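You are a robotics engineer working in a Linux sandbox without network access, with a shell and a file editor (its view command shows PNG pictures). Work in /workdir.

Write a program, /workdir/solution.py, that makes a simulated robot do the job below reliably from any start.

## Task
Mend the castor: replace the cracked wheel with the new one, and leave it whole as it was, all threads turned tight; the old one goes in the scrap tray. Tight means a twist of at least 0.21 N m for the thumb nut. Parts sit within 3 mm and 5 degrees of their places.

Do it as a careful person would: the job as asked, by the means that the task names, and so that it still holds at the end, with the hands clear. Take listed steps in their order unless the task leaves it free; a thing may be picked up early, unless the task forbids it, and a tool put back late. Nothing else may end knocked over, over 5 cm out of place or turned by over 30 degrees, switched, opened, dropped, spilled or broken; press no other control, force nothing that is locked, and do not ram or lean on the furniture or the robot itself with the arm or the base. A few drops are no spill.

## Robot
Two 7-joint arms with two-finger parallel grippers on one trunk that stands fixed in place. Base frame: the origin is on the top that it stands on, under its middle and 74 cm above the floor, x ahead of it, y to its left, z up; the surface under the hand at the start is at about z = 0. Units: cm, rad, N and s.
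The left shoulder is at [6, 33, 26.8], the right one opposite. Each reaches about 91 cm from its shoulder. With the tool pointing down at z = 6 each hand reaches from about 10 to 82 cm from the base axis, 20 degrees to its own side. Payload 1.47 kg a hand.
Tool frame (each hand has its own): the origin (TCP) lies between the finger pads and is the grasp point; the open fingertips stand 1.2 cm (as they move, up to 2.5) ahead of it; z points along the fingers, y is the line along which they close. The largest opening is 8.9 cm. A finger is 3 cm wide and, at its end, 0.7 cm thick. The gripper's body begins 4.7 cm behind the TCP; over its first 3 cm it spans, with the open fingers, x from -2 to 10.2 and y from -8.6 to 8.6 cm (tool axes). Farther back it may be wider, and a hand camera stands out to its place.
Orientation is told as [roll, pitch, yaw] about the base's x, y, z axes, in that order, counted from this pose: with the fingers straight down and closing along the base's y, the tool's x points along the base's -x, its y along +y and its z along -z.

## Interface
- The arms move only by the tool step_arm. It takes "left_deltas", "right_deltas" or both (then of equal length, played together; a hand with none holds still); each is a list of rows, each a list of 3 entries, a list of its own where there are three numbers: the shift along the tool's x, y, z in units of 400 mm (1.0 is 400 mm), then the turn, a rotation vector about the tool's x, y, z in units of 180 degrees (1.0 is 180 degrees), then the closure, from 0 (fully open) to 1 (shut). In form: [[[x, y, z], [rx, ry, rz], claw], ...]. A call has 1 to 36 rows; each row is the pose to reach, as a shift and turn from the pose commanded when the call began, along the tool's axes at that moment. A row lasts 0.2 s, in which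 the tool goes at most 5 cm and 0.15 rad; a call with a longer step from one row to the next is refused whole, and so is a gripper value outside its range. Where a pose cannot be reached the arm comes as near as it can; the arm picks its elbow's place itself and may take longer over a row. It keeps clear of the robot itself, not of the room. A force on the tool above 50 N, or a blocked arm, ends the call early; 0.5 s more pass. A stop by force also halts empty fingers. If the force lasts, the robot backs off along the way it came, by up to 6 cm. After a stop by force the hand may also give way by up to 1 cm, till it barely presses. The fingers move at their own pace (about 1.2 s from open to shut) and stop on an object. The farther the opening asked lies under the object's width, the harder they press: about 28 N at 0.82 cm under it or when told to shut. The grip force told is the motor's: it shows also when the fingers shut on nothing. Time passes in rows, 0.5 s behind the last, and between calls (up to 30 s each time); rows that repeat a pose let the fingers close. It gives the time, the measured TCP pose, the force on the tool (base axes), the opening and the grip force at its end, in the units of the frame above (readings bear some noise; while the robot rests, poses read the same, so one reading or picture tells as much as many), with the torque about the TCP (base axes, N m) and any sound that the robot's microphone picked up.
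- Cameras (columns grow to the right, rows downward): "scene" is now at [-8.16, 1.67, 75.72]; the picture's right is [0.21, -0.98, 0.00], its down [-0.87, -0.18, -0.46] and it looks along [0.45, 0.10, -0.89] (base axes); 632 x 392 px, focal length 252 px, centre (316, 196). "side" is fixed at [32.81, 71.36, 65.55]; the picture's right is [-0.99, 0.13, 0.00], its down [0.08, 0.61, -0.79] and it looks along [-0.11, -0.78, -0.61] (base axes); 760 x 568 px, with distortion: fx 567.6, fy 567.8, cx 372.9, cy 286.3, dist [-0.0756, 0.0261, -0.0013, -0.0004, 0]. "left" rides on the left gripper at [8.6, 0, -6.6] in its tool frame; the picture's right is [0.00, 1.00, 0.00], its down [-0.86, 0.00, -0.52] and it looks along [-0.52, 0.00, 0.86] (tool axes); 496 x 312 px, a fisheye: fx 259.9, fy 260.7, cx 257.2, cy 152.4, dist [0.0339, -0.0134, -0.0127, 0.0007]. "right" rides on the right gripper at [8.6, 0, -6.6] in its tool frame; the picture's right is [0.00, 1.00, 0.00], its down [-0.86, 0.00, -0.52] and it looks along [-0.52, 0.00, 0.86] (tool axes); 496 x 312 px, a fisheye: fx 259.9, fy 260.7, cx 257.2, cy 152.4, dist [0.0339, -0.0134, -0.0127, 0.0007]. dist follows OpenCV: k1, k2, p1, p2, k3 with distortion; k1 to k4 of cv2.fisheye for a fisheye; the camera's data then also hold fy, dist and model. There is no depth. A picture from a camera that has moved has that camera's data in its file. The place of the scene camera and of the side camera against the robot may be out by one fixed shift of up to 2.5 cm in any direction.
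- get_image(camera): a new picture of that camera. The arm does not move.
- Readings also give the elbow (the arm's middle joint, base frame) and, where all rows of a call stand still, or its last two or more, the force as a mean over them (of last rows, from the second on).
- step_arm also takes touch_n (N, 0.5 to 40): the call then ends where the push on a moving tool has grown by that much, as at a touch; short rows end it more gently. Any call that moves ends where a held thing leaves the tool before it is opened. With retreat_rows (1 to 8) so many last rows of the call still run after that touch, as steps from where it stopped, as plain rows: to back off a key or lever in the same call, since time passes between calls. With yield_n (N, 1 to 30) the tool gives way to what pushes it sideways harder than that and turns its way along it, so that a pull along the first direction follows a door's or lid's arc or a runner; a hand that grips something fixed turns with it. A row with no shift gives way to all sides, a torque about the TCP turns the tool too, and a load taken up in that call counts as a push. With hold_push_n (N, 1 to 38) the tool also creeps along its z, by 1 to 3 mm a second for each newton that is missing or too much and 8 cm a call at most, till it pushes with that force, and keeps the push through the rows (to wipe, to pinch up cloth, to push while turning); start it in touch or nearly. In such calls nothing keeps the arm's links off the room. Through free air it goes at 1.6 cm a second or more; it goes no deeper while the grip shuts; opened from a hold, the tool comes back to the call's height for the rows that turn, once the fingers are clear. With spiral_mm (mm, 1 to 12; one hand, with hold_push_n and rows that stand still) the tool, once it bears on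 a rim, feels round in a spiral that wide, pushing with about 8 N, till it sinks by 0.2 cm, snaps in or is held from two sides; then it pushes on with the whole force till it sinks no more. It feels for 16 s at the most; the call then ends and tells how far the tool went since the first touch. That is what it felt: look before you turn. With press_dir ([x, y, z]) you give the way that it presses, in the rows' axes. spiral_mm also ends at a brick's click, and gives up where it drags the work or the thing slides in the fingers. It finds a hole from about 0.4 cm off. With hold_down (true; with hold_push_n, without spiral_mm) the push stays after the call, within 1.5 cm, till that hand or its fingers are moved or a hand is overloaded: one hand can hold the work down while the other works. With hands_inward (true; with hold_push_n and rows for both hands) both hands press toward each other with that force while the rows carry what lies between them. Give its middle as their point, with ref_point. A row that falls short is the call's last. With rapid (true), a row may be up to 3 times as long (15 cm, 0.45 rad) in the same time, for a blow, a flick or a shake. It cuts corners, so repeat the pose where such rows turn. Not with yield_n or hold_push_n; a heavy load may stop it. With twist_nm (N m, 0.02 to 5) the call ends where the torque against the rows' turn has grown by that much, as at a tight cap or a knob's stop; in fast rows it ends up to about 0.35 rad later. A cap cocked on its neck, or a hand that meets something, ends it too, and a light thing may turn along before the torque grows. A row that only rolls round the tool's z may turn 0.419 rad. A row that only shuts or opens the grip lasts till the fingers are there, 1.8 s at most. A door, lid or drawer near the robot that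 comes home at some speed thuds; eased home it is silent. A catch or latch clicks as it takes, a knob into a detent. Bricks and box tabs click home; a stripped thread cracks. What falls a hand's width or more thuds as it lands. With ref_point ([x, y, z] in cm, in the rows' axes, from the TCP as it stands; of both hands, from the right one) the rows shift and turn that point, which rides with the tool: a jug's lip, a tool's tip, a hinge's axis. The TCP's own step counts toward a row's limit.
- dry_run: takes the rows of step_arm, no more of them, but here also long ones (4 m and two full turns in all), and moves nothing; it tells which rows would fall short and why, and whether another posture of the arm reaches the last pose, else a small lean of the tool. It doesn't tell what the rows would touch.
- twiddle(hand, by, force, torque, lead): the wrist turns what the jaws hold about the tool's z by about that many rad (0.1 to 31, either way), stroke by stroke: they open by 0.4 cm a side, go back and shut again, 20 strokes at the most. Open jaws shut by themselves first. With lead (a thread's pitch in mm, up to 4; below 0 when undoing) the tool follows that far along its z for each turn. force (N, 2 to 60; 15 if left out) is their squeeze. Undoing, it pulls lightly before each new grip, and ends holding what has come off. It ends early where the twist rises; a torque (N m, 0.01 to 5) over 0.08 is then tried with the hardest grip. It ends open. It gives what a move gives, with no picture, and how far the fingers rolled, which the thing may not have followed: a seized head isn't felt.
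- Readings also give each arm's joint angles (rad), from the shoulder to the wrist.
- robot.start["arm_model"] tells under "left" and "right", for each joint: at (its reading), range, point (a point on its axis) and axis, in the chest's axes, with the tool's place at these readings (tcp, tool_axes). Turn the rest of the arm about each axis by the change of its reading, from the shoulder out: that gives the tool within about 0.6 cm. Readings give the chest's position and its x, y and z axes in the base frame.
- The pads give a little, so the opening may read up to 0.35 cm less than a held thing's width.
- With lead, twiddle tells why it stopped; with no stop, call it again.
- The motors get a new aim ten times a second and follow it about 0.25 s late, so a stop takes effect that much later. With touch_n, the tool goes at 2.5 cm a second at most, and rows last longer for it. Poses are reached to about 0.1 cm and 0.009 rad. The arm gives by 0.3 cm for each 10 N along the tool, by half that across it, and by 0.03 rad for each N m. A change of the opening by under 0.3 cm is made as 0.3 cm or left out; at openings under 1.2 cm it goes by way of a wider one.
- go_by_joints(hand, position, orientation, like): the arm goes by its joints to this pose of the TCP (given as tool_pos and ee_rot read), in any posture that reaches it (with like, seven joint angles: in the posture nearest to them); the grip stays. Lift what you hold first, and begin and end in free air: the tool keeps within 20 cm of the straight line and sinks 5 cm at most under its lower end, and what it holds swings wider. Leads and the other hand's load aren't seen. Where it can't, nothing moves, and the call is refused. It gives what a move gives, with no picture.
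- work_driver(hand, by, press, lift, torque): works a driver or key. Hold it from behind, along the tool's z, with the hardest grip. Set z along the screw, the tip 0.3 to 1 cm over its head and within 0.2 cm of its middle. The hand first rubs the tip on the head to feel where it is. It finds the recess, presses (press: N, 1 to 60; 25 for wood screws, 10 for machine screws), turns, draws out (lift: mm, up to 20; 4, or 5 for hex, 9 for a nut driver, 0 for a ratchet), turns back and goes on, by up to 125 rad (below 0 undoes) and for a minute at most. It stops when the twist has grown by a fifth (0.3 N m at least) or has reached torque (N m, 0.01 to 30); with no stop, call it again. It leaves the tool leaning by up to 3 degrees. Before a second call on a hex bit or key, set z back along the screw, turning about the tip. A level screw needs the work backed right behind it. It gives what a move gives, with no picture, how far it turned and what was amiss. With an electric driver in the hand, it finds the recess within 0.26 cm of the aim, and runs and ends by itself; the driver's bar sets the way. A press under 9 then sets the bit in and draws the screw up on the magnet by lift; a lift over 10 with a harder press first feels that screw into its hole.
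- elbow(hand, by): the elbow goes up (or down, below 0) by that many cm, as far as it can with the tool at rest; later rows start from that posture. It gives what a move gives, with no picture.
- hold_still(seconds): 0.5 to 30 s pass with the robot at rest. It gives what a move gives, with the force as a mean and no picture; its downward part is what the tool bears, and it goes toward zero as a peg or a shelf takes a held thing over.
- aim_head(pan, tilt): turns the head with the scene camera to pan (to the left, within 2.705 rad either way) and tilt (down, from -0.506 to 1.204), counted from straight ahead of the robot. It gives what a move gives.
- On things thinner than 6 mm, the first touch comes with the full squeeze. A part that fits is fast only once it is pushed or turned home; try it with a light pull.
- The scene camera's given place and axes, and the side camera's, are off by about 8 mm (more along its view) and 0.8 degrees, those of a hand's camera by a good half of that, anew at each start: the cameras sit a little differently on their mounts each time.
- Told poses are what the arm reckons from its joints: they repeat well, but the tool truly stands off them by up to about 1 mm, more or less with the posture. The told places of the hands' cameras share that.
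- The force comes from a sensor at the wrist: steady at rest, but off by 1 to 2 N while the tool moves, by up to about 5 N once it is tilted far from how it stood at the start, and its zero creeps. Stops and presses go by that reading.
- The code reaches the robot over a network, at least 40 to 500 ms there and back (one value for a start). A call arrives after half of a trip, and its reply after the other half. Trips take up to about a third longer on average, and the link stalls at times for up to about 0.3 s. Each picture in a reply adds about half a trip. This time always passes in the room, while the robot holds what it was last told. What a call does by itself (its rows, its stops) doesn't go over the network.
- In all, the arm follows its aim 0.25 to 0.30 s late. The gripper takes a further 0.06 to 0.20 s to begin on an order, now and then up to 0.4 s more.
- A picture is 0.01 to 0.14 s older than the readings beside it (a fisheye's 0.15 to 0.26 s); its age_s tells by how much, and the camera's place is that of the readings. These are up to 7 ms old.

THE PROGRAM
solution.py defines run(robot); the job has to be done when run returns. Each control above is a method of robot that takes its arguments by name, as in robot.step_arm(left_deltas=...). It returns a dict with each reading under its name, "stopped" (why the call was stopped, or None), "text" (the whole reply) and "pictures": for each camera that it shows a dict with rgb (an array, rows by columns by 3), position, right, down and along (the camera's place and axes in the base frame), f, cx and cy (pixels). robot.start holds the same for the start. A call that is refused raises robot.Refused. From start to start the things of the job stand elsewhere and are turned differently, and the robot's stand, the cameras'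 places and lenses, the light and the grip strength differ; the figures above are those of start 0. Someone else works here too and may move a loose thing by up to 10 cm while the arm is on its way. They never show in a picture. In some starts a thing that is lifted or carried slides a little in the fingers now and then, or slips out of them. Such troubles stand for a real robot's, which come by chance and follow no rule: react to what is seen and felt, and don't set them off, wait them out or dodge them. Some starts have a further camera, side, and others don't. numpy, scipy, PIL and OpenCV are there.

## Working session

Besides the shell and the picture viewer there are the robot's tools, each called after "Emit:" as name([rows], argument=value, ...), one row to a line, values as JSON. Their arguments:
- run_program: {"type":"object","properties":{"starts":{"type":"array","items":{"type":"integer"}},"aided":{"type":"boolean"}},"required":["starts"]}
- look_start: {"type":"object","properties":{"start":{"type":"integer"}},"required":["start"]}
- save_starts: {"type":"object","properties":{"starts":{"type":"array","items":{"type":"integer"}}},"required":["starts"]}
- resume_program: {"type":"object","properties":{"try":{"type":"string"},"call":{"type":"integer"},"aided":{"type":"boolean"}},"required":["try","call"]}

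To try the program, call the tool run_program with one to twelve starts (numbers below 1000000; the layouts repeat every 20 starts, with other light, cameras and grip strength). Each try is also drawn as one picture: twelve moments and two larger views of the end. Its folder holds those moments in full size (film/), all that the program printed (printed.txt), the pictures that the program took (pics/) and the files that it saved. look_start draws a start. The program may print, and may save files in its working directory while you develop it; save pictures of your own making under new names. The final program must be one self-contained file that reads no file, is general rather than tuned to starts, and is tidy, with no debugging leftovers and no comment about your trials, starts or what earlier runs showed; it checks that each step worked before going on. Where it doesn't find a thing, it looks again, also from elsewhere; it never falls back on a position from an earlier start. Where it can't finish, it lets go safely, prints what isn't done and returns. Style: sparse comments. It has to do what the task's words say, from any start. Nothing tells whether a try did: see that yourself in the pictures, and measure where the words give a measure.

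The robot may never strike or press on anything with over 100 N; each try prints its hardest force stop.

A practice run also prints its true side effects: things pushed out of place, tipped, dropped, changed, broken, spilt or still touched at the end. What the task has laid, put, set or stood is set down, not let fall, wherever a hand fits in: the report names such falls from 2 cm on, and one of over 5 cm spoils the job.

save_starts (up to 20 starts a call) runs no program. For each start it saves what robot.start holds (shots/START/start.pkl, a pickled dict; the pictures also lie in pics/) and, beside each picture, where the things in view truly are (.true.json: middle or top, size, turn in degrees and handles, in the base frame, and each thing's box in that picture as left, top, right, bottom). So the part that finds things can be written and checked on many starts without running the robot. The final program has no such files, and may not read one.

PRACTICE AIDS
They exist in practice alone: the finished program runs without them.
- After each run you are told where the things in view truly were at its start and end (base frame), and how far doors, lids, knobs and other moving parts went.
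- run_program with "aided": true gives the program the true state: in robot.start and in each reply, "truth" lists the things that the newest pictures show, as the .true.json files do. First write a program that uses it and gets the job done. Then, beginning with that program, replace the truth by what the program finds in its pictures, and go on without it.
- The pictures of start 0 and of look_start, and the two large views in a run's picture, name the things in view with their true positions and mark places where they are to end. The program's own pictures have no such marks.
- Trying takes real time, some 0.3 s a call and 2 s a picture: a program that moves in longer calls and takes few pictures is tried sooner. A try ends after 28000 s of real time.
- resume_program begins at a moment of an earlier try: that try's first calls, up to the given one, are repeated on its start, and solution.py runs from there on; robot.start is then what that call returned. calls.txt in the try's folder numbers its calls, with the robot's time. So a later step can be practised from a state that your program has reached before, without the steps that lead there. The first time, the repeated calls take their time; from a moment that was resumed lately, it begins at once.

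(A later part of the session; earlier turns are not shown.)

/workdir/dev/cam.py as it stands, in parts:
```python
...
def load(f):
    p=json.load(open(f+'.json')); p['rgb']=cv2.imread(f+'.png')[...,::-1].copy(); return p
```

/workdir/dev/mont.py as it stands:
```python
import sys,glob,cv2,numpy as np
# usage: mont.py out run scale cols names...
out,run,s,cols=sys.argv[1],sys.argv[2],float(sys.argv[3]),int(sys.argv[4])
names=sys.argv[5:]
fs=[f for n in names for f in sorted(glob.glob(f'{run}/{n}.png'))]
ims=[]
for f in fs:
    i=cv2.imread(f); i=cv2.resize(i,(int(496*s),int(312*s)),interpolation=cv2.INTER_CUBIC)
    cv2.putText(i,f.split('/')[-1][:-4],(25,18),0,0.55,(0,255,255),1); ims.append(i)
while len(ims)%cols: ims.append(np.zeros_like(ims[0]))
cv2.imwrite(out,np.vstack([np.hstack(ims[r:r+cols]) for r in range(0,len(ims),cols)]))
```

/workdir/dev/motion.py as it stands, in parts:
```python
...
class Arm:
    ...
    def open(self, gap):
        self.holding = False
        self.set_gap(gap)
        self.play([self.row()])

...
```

View /tmp/a.png

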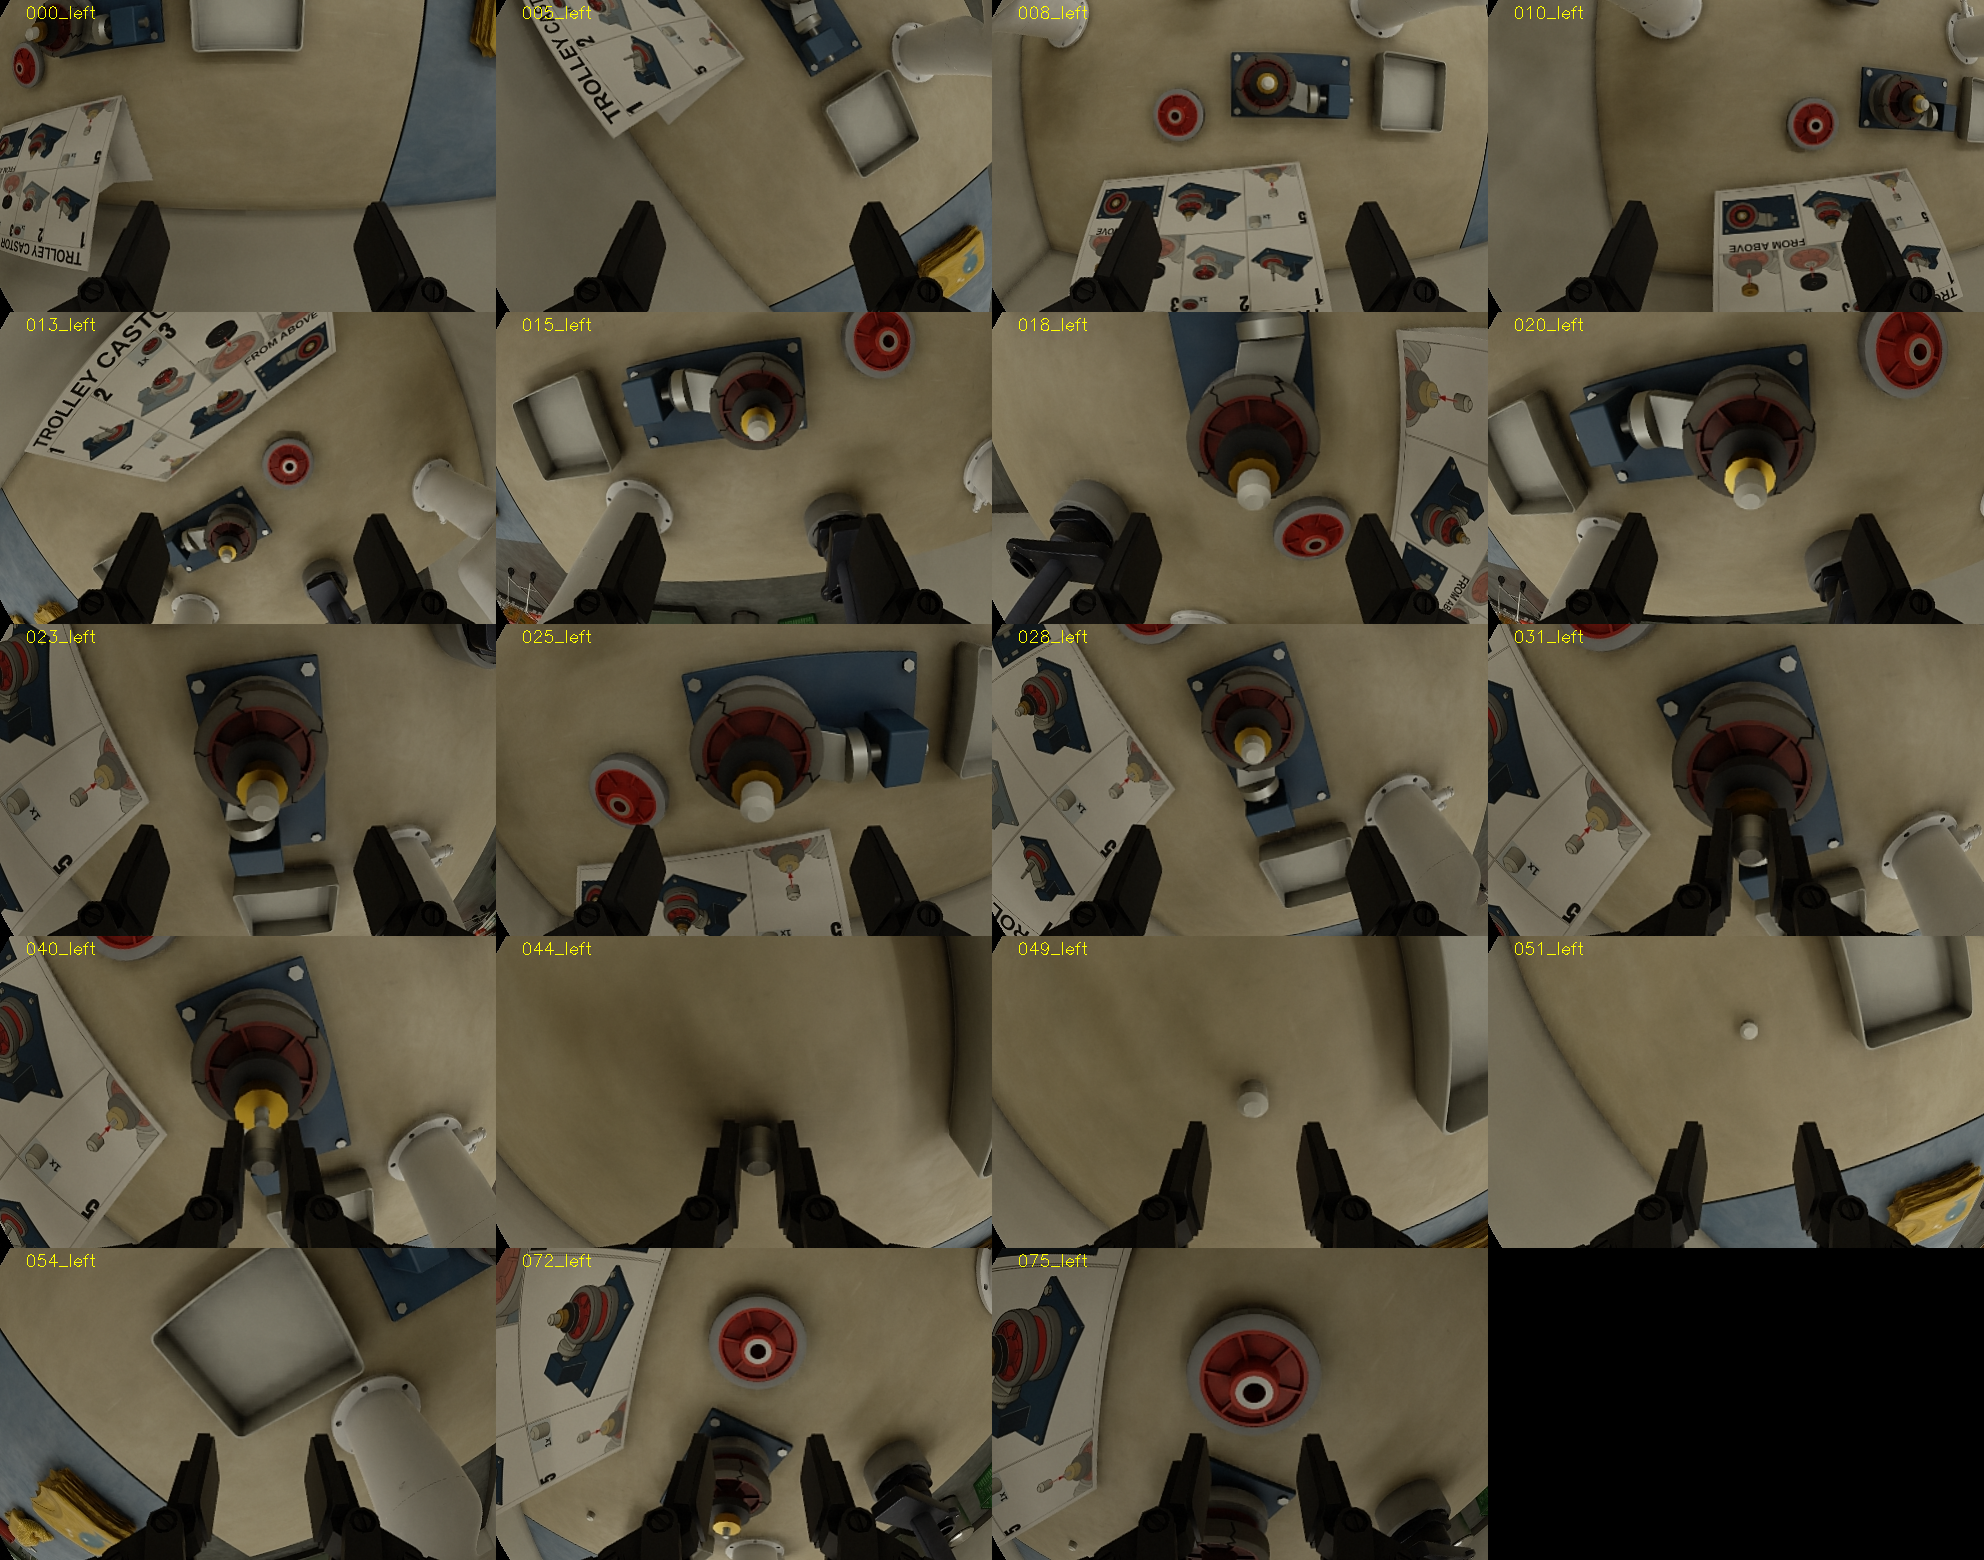

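View /tmp/b.png

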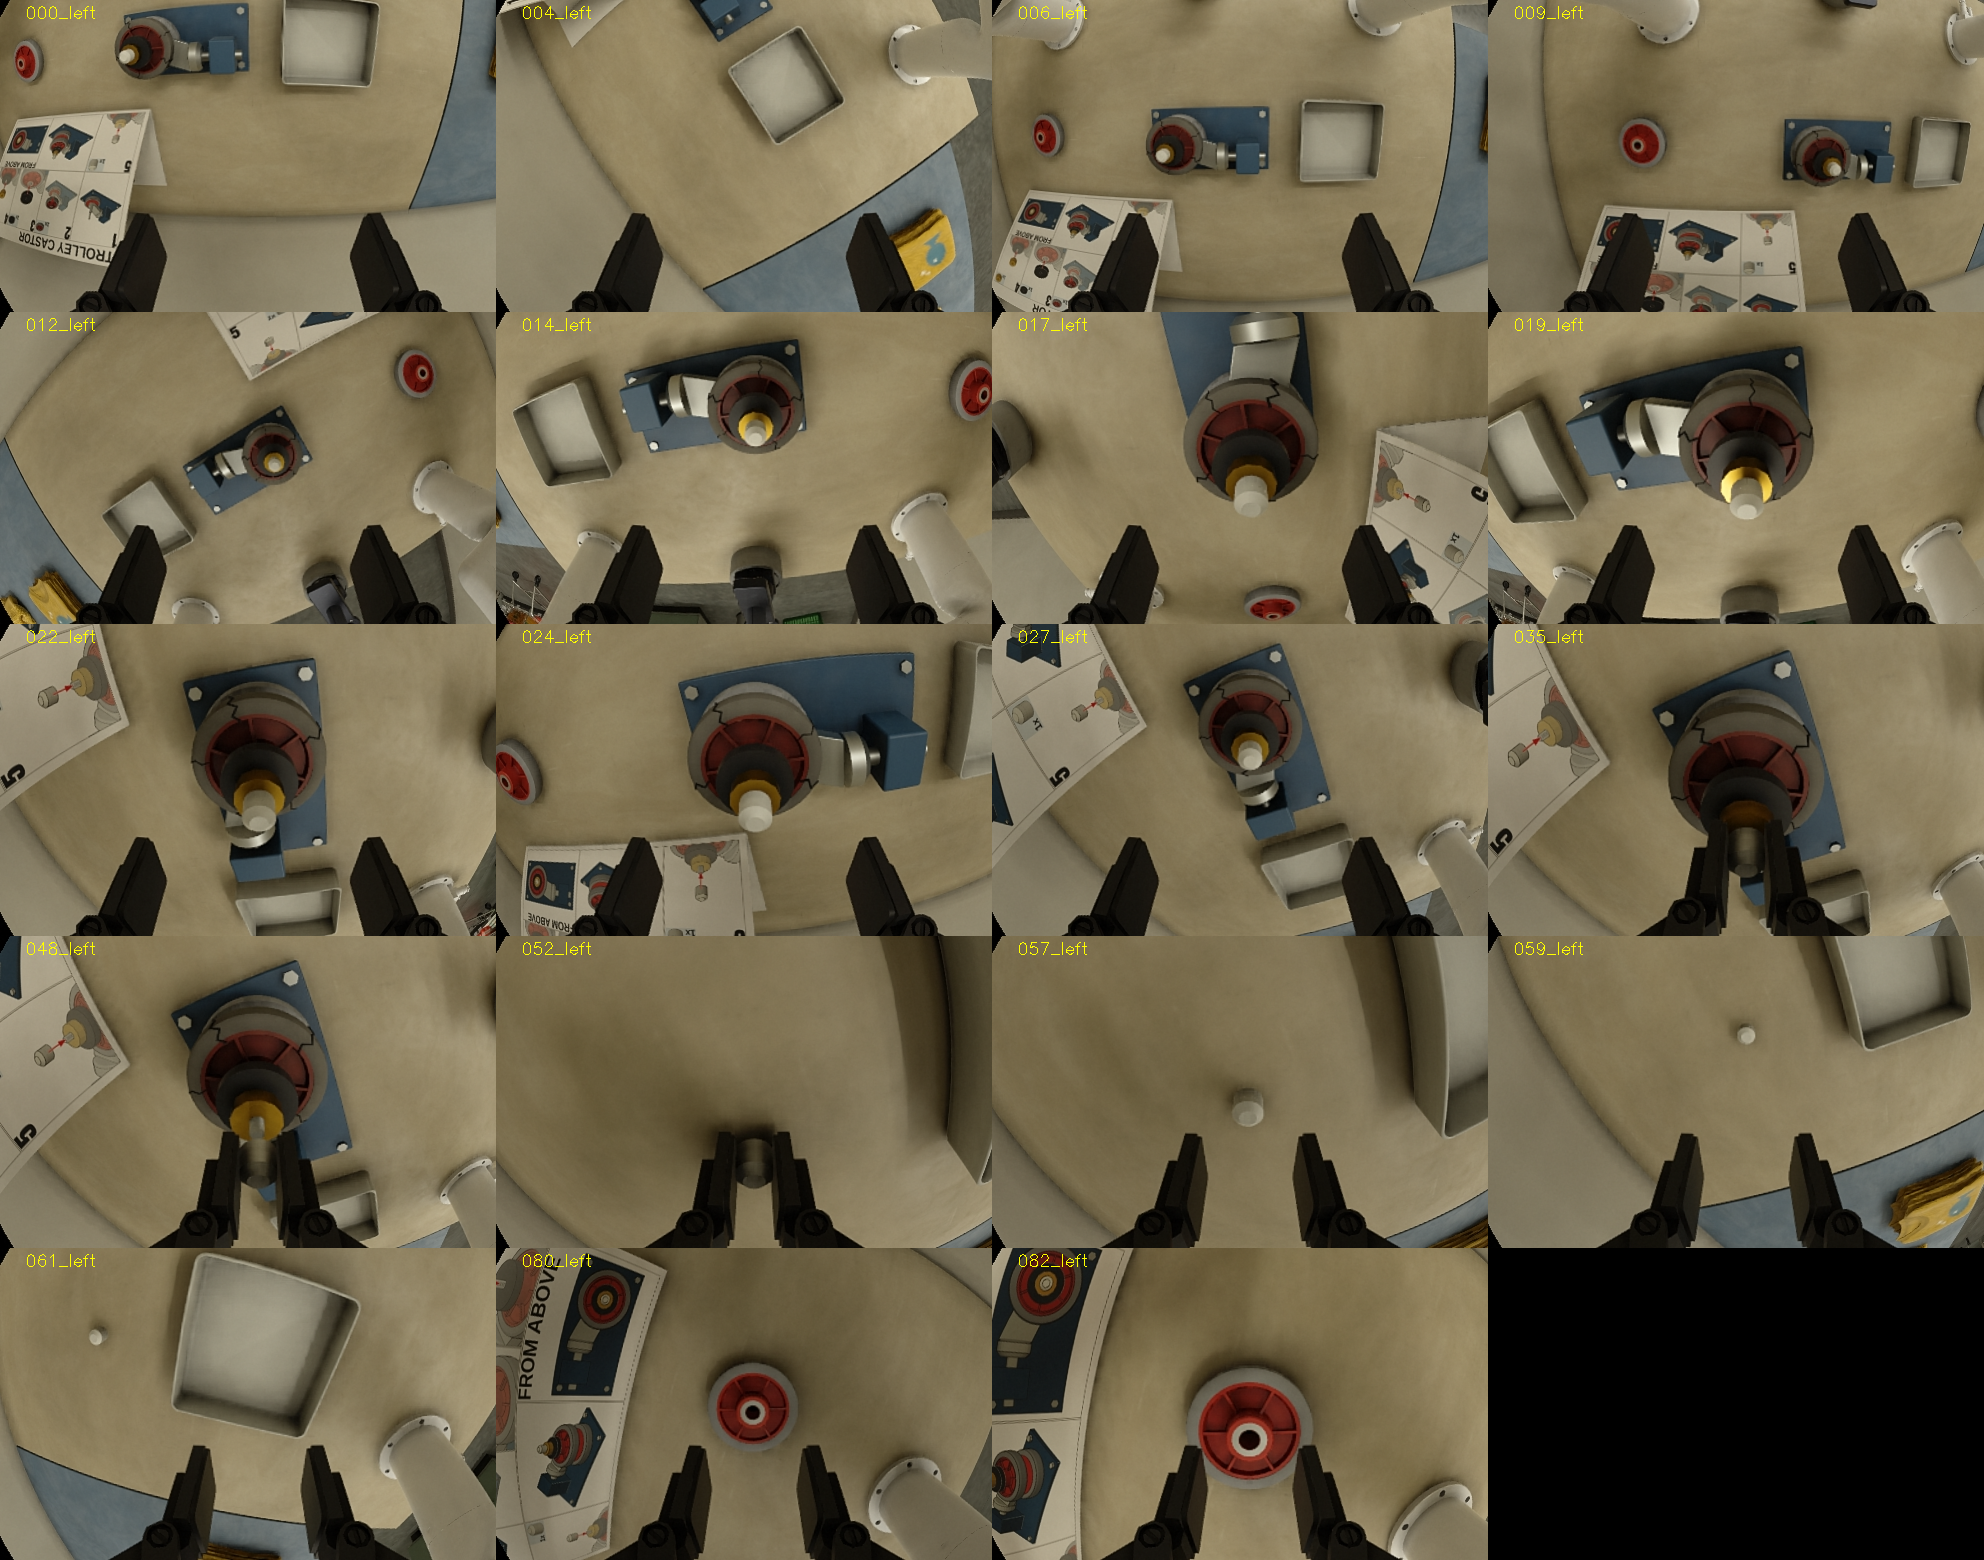

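```bash
cd /workdir && python3 - <<'E'
import cv2,numpy as np,glob
ims=[]
for s in range(20):
    i=cv2.imread(glob.glob(f'shots/{s}/pics/*left.png')[0]); i=cv2.resize(i,(372,234),interpolation=cv2.INTER_AREA); cv2.putText(i,str(s),(20,20),0,0.6,(0,255,255),1); ims.append(i)
cv2.imwrite('/tmp/d.png',np.vstack([np.hstack(ims[r:r+5]) for r in range(0,20,5)]))
E
cat runs/013_start19/pics/015_left.json; cat runs/013_start19/printed.txt runs/013_start3/printed.txt runs/013_start12/printed.txt | cut -c1-250
```

```text
{"position": [31.5, 8.96, 32.61], "right": [-0.1348, -0.9909, -0.0018], "down": [-0.8474, 0.1143, 0.5186], "along": [-0.5137, 0.0714, -0.855], "f": 259.9, "cx": 257.2, "cy": 152.4, "fy": 260.7, "dist": [0.0339, -0.0134, -0.0127, 0.0007], "model": "fisheye", "age_s": 0.21}[31.21, -29.17, 98.36] [0.148, -0.244, 0.002, 0.541, 0.002, 1.304, -2.899]
pull -9.9 4 28.0
down True [40.94 43.1   2.7 ]
tray [22.93 40.07  5.23] [0.211, -1.072, -1.033, 3.161, -1.042, 1.063, -0.372] [-16.89, 42.49, 43.2]
new wheel rel ok [-2.5, -2.0, -1.5, -1.0, -0.5, 0.0, 0.5, 1.0, 1.5, 2.0, 2.5]
new [28.4  -5.76 12.01] [0.911, 0.08, 0.136, 2.281, -0.01, 0.78, 0.007] [10.11, 26.6, 55.6]
[31.17, -29.17, 98.34] [0.176, -0.241, -0.007, 0.534, -0.016, 1.309, -2.897]
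pull -16.8 7 27.8
down True [50.91 28.02  2.65]
tray [32.81 25.11  5.17] [0.33, -0.265, -0.052, 2.918, -0.023, 0.487, -0.983] [3.6, 34.1, 56.5]
new wheel rel ok [-0.5, 0.0, 0.5]
new [ 31.15 -38.49  11.88] [1.021, 0.925, 0.347, 1.136, -0.367, 0.782, 0.168] [18.21, 9.6, 40.51]
[31.15, -29.21, 98.42] [0.15, -0.237, 0.0, 0.527, -0.002, 1.311, -2.902]
pull -12.4 5 28.0
down True [40.9  28.1   2.74]
tray [22.84 25.05  5.2 ] [1.009, -0.99, -0.963, 3.161, -0.976, 0.979, -0.41] [-2.5, 54.6, 45.39]
new wheel rel ok [-2.5, -2.0, -1.5, -1.0, -0.5, 0.0, 0.5, 1.0, 1.5, 2.0, 2.5]
new [ 28.04 -27.6   11.99] [1.541, 0.761, -0.468, 1.333, 0.351, 1.131, -0.185] [9.1, 9.5, 44.81]
```

View /tmp/d.png

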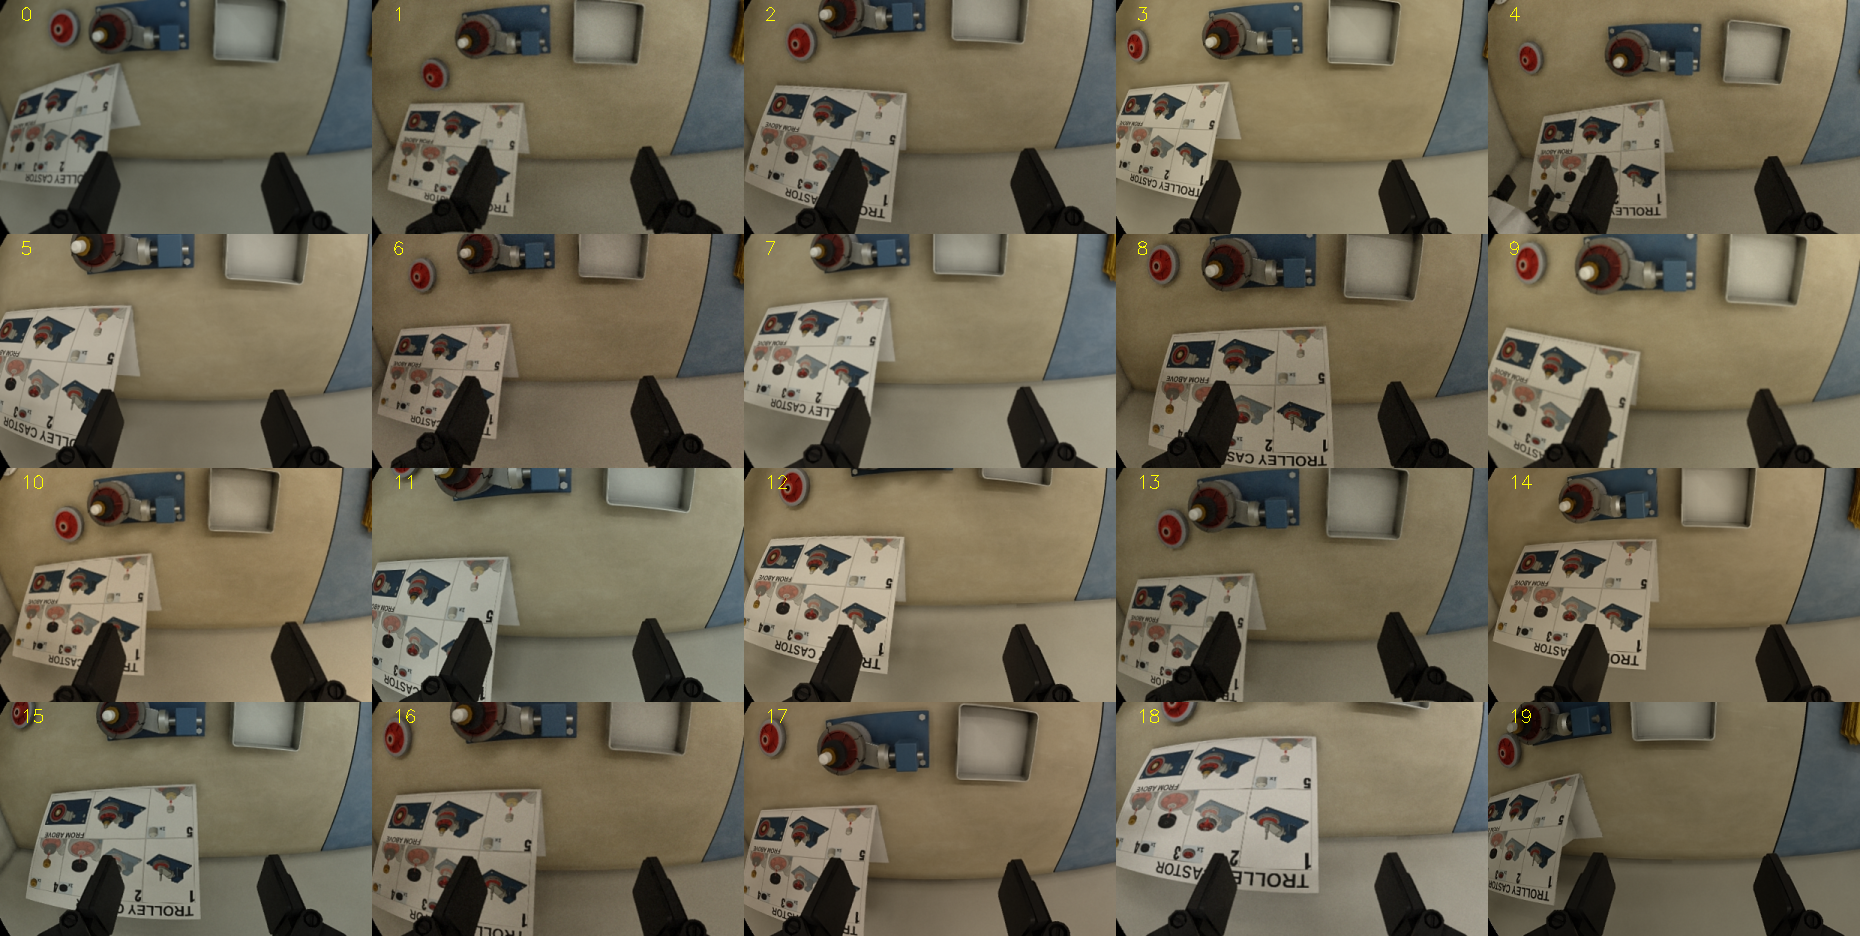

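```bash
cd /workdir && cat dev/ex9.py dev/ex10.py dev/ex11.py; sed -n 1,200p dev/base.py | grep -n "def " ; python3 - <<'E'
import pickle
s=pickle.load(open('runs/013_start3/shots.pkl','rb'))
for t in s[1]['truth']: print(t)
E
```

```text
def run(robot):
    L = Hand(robot, 'left', robot.start)
    A = np.array([32.9, -4.9, 0]); Y = rpy(0, 0, np.pi / 2)
    def up(z): return np.array([0, 0, z])
    def j7(): return L.r['left_joint angles'][6]
    def roll(a, claw, dz=0.0, per=0.41):
        n = int(np.ceil(abs(a) / per))
        return [[[0, 0, dz * k / n / 40], [0, 0, a * k / n / np.pi], claw] for k in range(1, n + 1)]
    def fetch(S, z, claw, name, over):
        L.move(L.pos * [1, 1, 0] + up(18), Y, claw=claw, step=2)
        L.move(S + up(18), Y); L.pic(); L.move(S + up(7), Y); L.pic()
        L.move(S + up(z), Y, step=1); L.move(S + up(z), Y)
        L.grip(1.0); L.show('grip ' + name); L.pic()
        L.move(S + up(18), Y, step=2); L.move(A + up(18), Y, step=2); L.move(A + up(over), Y); L.move(A + up(over), Y)
        L.show('over'); L.truth(names=(name,)); assert L.gap > 1
    L.grip(0.42)
    fetch(np.array([50, 46.7, 0]), 2.45, 0.22, 'thread guard', 16)
    L.move(A + up(11), Y, step=0.15, touch_n=3); L.show('guard in'); L.truth(names=('thread guard',))
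    L.grip(0.22)
    fetch(np.array([50, 38.1, 0]), 2.75, 0.45, 'thumb nut', 16.3)
    L.move(A + up(12.5), Y, step=0.1, touch_n=3); L.show('nut in'); L.truth(names=('thumb nut',))
    L.rows(roll(j7() - 2.85, 1.0)); L.show('backturn'); L.truth(names=('thumb nut',))
    for s in range(10):
        L.claw = 1.0
        L.rows([[[0, 0, 0], [0, 0, 0], 1.0]] + roll(5.7, 1.0, 0.113, 0.2), twist_nm=0.15); L.show(f'stroke {s}')
        L.truth(names=('thumb nut',))
        if L.r['stopped']: break
        L.rows([[[0, 0, 0], [0, 0, 0], 0.52]] + roll(j7() - 2.85, 0.52)); L.claw = 0.52
        L.move([A[0], A[1], L.pos[2]], rpy(0, 0, L.r['left_ee_rot'][2]))
    L.grip(1.0, 2); L.show('rest')

def run(robot):
    L = Hand(robot, 'left', robot.start)
    A = np.array([32.9, -4.9, 0]); Y = rpy(0, 0, np.pi / 2)
    def up(z): return np.array([0, 0, z])
    for k in range(22):
        L.rows([[[0, 0, 0], [0, 0, 0.04 / np.pi], 1.0]] * 3); L.show(f'tight {k}')
        if k % 3 == 2: L.truth(names=('thumb nut',))
    L.grip(0.5); L.truth(names=('thumb nut',))
    S = np.array([50, 30, 0])
    L.move(A + up(18), Y, claw=0.55)
    L.move(S + up(18), Y); L.pic(); L.move(S + up(7), Y); L.pic()
    L.move(S + up(2.8), Y, step=1); L.move(S + up(2.8), Y); L.pic()
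    L.grip(1.0); L.show('grip'); L.pic()
    L.move(S + up(18), Y, step=2); L.move(A + up(18), Y, step=2); L.move(A + up(16.3), Y); L.move(A + up(16.3), Y)
    L.show('over'); L.truth(names=('axle cap',))
    L.move(A + up(14), Y, step=0.1, touch_n=2); L.show('cap touch'); L.truth(names=('axle cap',))
    for k in range(14):
        L.rows([[[0, 0, 0.1 / 40], [0, 0, 0], 1.0]] * 3); L.show(f'push {k}')
        if L.force[2] > 36: break
    L.truth(names=('axle cap',))

def run(robot):
    L = Hand(robot, 'left', robot.start)
    A = np.array([32.9, -4.9, 0]); Y = rpy(0, 0, np.pi / 2)
    def up(z): return np.array([0, 0, z])
    L.rows([[[0, 0, -0.75 / 40], [0, 0, 0], 1.0]]); L.show('relax')
    L.grip(0.55); L.move(A + up(17.2), Y); L.truth(names=('axle cap',))
    L.grip(1.0); L.move(A + up(17), Y)
    L.move(A + up(15.5), Y, step=0.1, touch_n=2); L.show('cap touch'); L.truth(names=('axle cap',))
    for k in range(20):
        L.rows([[[0, 0, 0.1 / 40], [0, 0, 0], 1.0]] * 3); L.show(f'push {k}')
        if L.force[2] > 40 or 'heard' in L.r['text']: break
    L.truth(names=('axle cap',))
    L.move(A + up(22), Y); L.truth(names=('axle cap',))
    R = Hand(robot, 'right', L.r)
    L.move([40, 10, 35], Y, claw=0.3)
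    L.pic('side')
    r = robot.go_by_joints(hand='right', position=[40, -8, 35], orientation=[0, -1.2, 1.57])
    R = Hand(robot, 'right', r); R.show(); R.pic()
6:def rpy(roll=0.0, pitch=0.0, yaw=0.0):
10:    def __init__(self, robot, side, reading):
14:    def pos(self): return np.array(self.r[self.side + '_tool_pos'], float)
16:    def rot(self): return rpy(*self.r[self.side + '_ee_rot'])
18:    def gap(self): return self.r[self.side + '_finger_gap']
20:    def force(self): return np.array(self.r[self.side + '_contact_force'], float)
21:    def show(self, tag=''):
26:    def rows(self, rows, **kw):
29:    def move(self, pos=None, rot=None, claw=None, step=4.0, turn=0.13, hold=0, **kw):
42:    def grip(self, claw, hold=0):
45:    def pic(self, cam=None):
48:    def truth(self, cam=None, names=('axle cap', 'thumb nut', 'thread guard', 'cracked wheel', 'new wheel')):
54:def fk(model, q, chest=np.array([0, 0, 26.8])):
63:def angles(R):
{'name': 'new wheel', 'centre': [31.2, -38.5, 1.8], 'size': [10.0, 10.0, 3.6], 'yaw': -40.0, 'tilt': 0, 'foot_top_z': [0.0, 3.6]}
{'name': 'thread guard', 'centre': [32.9, -4.9, 9.6], 'size': [5.0, 5.0, 1.0], 'yaw': -90.0, 'tilt': 0, 'foot_top_z': [9.1, 10.1]}
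{'name': 'thumb nut', 'centre': [32.9, -4.9, 10.9], 'size': [3.0, 3.0, 1.6], 'yaw': -90.0, 'tilt': 0, 'foot_top_z': [10.1, 11.7]}
{'name': 'axle cap', 'centre': [32.9, -4.9, 12.8], 'size': [1.8, 1.8, 1.8], 'yaw': -90.0, 'tilt': 0, 'foot_top_z': [11.9, 13.7]}
{'name': 'cracked wheel', 'centre': [32.9, -4.9, 7.2], 'size': [10.0, 10.0, 3.6], 'yaw': -90.0, 'tilt': 0, 'foot_top_z': [5.4, 9.0]}
{'name': 'castor scrap', 'top': [32.9, 25.1, 0.4], 'size': [15.4, 14.4], 'yaw': -90.0}
{'name': 'scrap tray', 'centre': [32.9, 25.1, 2.0], 'size': [16.0, 15.0, 4.0], 'yaw': -90.0, 'tilt': 0, 'foot_top_z': [0.0, 4.0]}
```

```bash
cd /workdir && cut -c1-260 runs/010_start0/printed.txt | tail -42; cut -c1-260 runs/011_start0/printed.txt | tail -24
```

```text
grip thread guard t=299.1 p=[49.96, 46.76, 2.46] r=[0.0, 0.0, 1.571] F=[0.5, 0.4, 0.3] M=[-0.05, 0.08, 0.01] gap=4.99 gf=26.9 j7=-2.019 stop=False
over           t=310.3 p=[32.87, -4.87, 16.02] r=[0.0, 0.0, 1.571] F=[0.4, 0.3, -0.1] M=[-0.04, 0.07, 0.02] gap=4.99 gf=27.1 j7=-0.595 stop=False
      T thread guard [32.9, -4.9, 14.1] -89.0 0
guard in       t=317.9 p=[32.95, -4.92, 11.54] r=[0.0, 0.0, 1.571] F=[0.6, 0.3, 0.3] M=[-0.05, 0.07, 0.01] gap=4.99 gf=27.4 j7=-0.565 stop=True
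      >> stopped in row 33 (left hand): the force on the tool changed by as much as was asked; the commanded pose now lies on the row's line, as far along as the tool got
      T thread guard [33.0, -4.9, 9.6] -89.0 0
grip thumb nut t=330.7 p=[49.96, 38.06, 2.71] r=[0.004, 0.002, 1.571] F=[0.4, 0.4, 0.2] M=[-0.04, 0.03, 0.01] gap=2.75 gf=27.5 j7=-1.77 stop=False
over           t=340.9 p=[32.85, -4.88, 16.22] r=[0.003, -0.001, 1.569] F=[0.2, 0.5, -0.6] M=[-0.06, 0.02, 0.01] gap=2.75 gf=28.1 j7=-0.595 stop=False
      T thumb nut [32.8, -4.9, 14.3] -112.0 0
nut in         t=347.9 p=[32.91, -4.89, 13.53] r=[0.003, -0.001, 1.569] F=[-1.1, 1.7, 0.5] M=[-0.07, 0.08, 0.01] gap=2.75 gf=27.8 j7=-0.578 stop=True
      >> stopped in row 30 (left hand): the force on the tool changed by as much as was asked; the commanded pose now lies on the row's line, as far along as the tool got
      T thumb nut [32.9, -4.9, 11.6] -112.0 0
backturn       t=350.8 p=[32.91, -4.93, 13.49] r=[0.0, 0.002, -1.285] F=[-0.5, 0.6, -0.1] M=[-0.02, 0.04, -0.24] gap=2.96 gf=27.7 j7=2.834 stop=False
      T thumb nut [32.9, -4.9, 11.6] -110.0 0
stroke 0       t=357.9 p=[32.92, -4.92, 13.38] r=[-0.002, -0.002, -0.698] F=[0.5, -0.1, -2.9] M=[-0.05, 0.03, 0.04] gap=2.96 gf=27.8 j7=-2.817 stop=False
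      T thumb nut [32.9, -4.9, 11.5] -76.0 0
stroke 1       t=370.7 p=[32.86, -4.87, 13.3] r=[-0.002, -0.003, -0.733] F=[0.6, 0.4, 0.3] M=[-0.07, 0.05, 0.02] gap=2.99 gf=28.4 j7=-2.848 stop=False
      T thumb nut [32.9, -4.9, 11.4] -43.0 0
stroke 2       t=383.6 p=[32.9, -4.93, 13.16] r=[-0.002, 0.0, -0.74] F=[0.3, 0.3, 0.4] M=[-0.04, 0.04, 0.01] gap=2.93 gf=27.8 j7=-2.864 stop=False
      T thumb nut [32.9, -4.9, 11.3] -10.0 0
stroke 3       t=396.4 p=[32.91, -4.94, 13.08] r=[0.0, 0.004, -0.726] F=[-2.4, 0.2, 0.6] M=[-0.09, 0.02, 0.04] gap=2.81 gf=28.0 j7=-2.834 stop=False
      T thumb nut [32.9, -4.9, 11.2] 24.0 0
stroke 4       t=409.3 p=[32.93, -4.94, 13.0] r=[0.002, -0.003, -0.742] F=[1.8, -2.0, 0.1] M=[-0.02, 0.02, 0.03] gap=2.93 gf=27.9 j7=-2.841 stop=False
      T thumb nut [32.9, -4.9, 11.0] 58.0 0
stroke 5       t=422.1 p=[32.84, -4.85, 12.85] r=[0.003, -0.002, -0.745] F=[0.1, 0.4, 0.3] M=[-0.04, 0.03, -0.01] gap=2.99 gf=27.8 j7=-2.854 stop=False
      T thumb nut [32.9, -4.9, 10.9] 92.0 0
stroke 6       t=432.7 p=[32.91, -4.94, 12.75] r=[-0.002, -0.002, 1.51] F=[0.8, -0.4, 0.0] M=[-0.06, 0.05, 0.06] gap=2.84 gf=27.7 j7=-0.618 stop=True
      >> stopped in row 21 (left hand): the torque grew by the amount asked; the commanded pose is now the measured one
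      T thumb nut [32.9, -4.9, 10.9] -112.0 0
rest           t=434.4 p=[32.91, -4.94, 12.75] r=[-0.002, -0.002, 1.512] F=[0.4, -0.6, 0.1] M=[-0.04, 0.12, 0.09] gap=2.84 gf=27.6 j7=-0.616 stop=False
      T thumb nut [32.9, -4.9, 10.9] -117.0 0
tight 21       t=468.0 p=[32.95, -4.9, 12.73] r=[-0.002, -0.005, 0.634] F=[0.9, -0.2, 0.1] M=[-0.02, 0.05, 0.61] gap=2.81 gf=27.8 j7=-1.475 stop=False
      T thumb nut [32.9, -4.9, 10.9] -119.0 0
grip           t=483.9 p=[49.94, 30.0, 2.83] r=[-0.004, -0.007, 1.571] F=[0.2, 0.4, -0.1] M=[-0.05, 0.02, 0.02] gap=1.8 gf=27.8 j7=-1.482 stop=False
over           t=493.4 p=[33.0, -4.87, 16.31] r=[0.0, 0.004, 1.571] F=[0.3, 0.6, 0.1] M=[-0.09, 0.04, 0.02] gap=1.8 gf=27.9 j7=-0.59 stop=False
      T axle cap [33.0, -4.9, 14.4] -90.0 1
cap touch      t=498.0 p=[32.87, -4.91, 14.83] r=[0.0, 0.002, 1.571] F=[0.3, 0.5, 0.4] M=[-0.08, 0.04, 0.02] gap=1.8 gf=28.1 j7=-0.576 stop=True
      >> stopped in row 18 (left hand): the force on the tool changed by as much as was asked; the commanded pose now lies on the row's line, as far along as the tool got
      T axle cap [32.9, -4.9, 12.9] -90.0 1
push 0         t=499.6 p=[32.88, -4.93, 14.83] r=[0.0, 0.004, 1.571] F=[0.6, 0.5, 2.6] M=[-0.09, 0.05, 0.01] gap=1.8 gf=28.2 j7=-0.574 stop=False
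push 1         t=501.0 p=[32.9, -4.94, 14.82] r=[-0.002, 0.002, 1.571] F=[-0.1, 1.3, 4.7] M=[-0.03, 0.07, 0.02] gap=1.8 gf=28.3 j7=-0.574 stop=False
push 2         t=502.4 p=[32.92, -4.94, 14.82] r=[0.0, 0.002, 1.571] F=[-1.1, 2.8, 7.1] M=[-0.03, 0.09, 0.02] gap=1.8 gf=28.0 j7=-0.574 stop=False
push 3         t=503.8 p=[32.92, -4.93, 14.82] r=[-0.002, 0.004, 1.571] F=[-0.9, 1.6, 8.2] M=[-0.04, 0.08, 0.02] gap=1.8 gf=27.7 j7=-0.576 stop=False
push 4         t=505.1 p=[32.94, -4.93, 14.8] r=[-0.002, 0.002, 1.571] F=[-2.4, 4.3, 11.1] M=[0.02, 0.12, 0.02] gap=1.8 gf=27.9 j7=-0.572 stop=False
push 5         t=506.5 p=[32.94, -4.92, 14.79] r=[-0.002, 0.004, 1.571] F=[-2.5, 3.4, 12.3] M=[-0.01, 0.1, 0.02] gap=1.8 gf=28.0 j7=-0.574 stop=False
push 6         t=507.9 p=[32.94, -4.92, 14.79] r=[-0.002, 0.004, 1.571] F=[-2.9, 4.2, 14.3] M=[0.0, 0.13, 0.01] gap=1.8 gf=28.1 j7=-0.574 stop=False
push 7         t=509.3 p=[32.94, -4.92, 14.79] r=[-0.004, 0.004, 1.571] F=[-3.7, 5.1, 16.4] M=[0.04, 0.14, 0.01] gap=1.8 gf=28.2 j7=-0.574 stop=False
push 8         t=510.6 p=[32.94, -4.92, 14.79] r=[-0.004, 0.004, 1.571] F=[-4.4, 6.1, 18.5] M=[0.06, 0.14, 0.02] gap=1.8 gf=27.9 j7=-0.574 stop=False
push 9         t=512.0 p=[32.95, -4.92, 14.78] r=[-0.004, 0.004, 1.571] F=[-5.0, 7.0, 20.5] M=[0.05, 0.18, 0.02] gap=1.8 gf=28.3 j7=-0.574 stop=False
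push 10        t=513.4 p=[32.94, -4.93, 14.76] r=[-0.004, 0.004, 1.569] F=[-5.6, 7.7, 22.4] M=[0.07, 0.21, 0.01] gap=1.8 gf=27.7 j7=-0.574 stop=False
push 11        t=514.8 p=[32.94, -4.99, 14.68] r=[-0.003, -0.002, 1.569] F=[-5.7, 8.1, 22.5] M=[0.08, 0.21, 0.03] gap=1.8 gf=28.2 j7=-0.565 stop=False
push 12        t=516.1 p=[32.91, -5.02, 14.59] r=[-0.005, -0.002, 1.569] F=[-5.8, 7.5, 22.6] M=[0.09, 0.18, 0.03] gap=1.8 gf=28.2 j7=-0.564 stop=False
push 13        t=517.5 p=[32.91, -5.02, 14.59] r=[-0.005, -0.002, 1.569] F=[-5.6, 7.6, 22.6] M=[0.09, 0.2, 0.03] gap=1.8 gf=27.9 j7=-0.564 stop=False
      T axle cap [32.9, -5.0, 12.9] -89.0 1
```

```bash
cd /workdir && grep -h -A1 "^tight" runs/010_start0/printed.txt | grep -v "^--" | sed -e 's/p=\[[^]]*\] //' -e 's/F=\[[^]]*\] //' | cut -c1-120; python3 dev/mont.py /tmp/a.png runs/010_start0/pics 1 4 '*left'; ls runs/010_start0/pics | grep left.png | wc -l
```

```text
19
```

```bash
cd /workdir && grep -l "^tight" runs/*/printed.txt; wc -l runs/010_start0/printed.txt;  grep -h -A1 "tight" runs/010_start0/printed.txt | grep -v "^--" | sed -e 's/p=\[[^]]*\] //' -e 's/F=\[[^]]*\] //' | cut -c1-120
```

```text
runs/011_start0/printed.txt
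30 runs/010_start0/printed.txt
```

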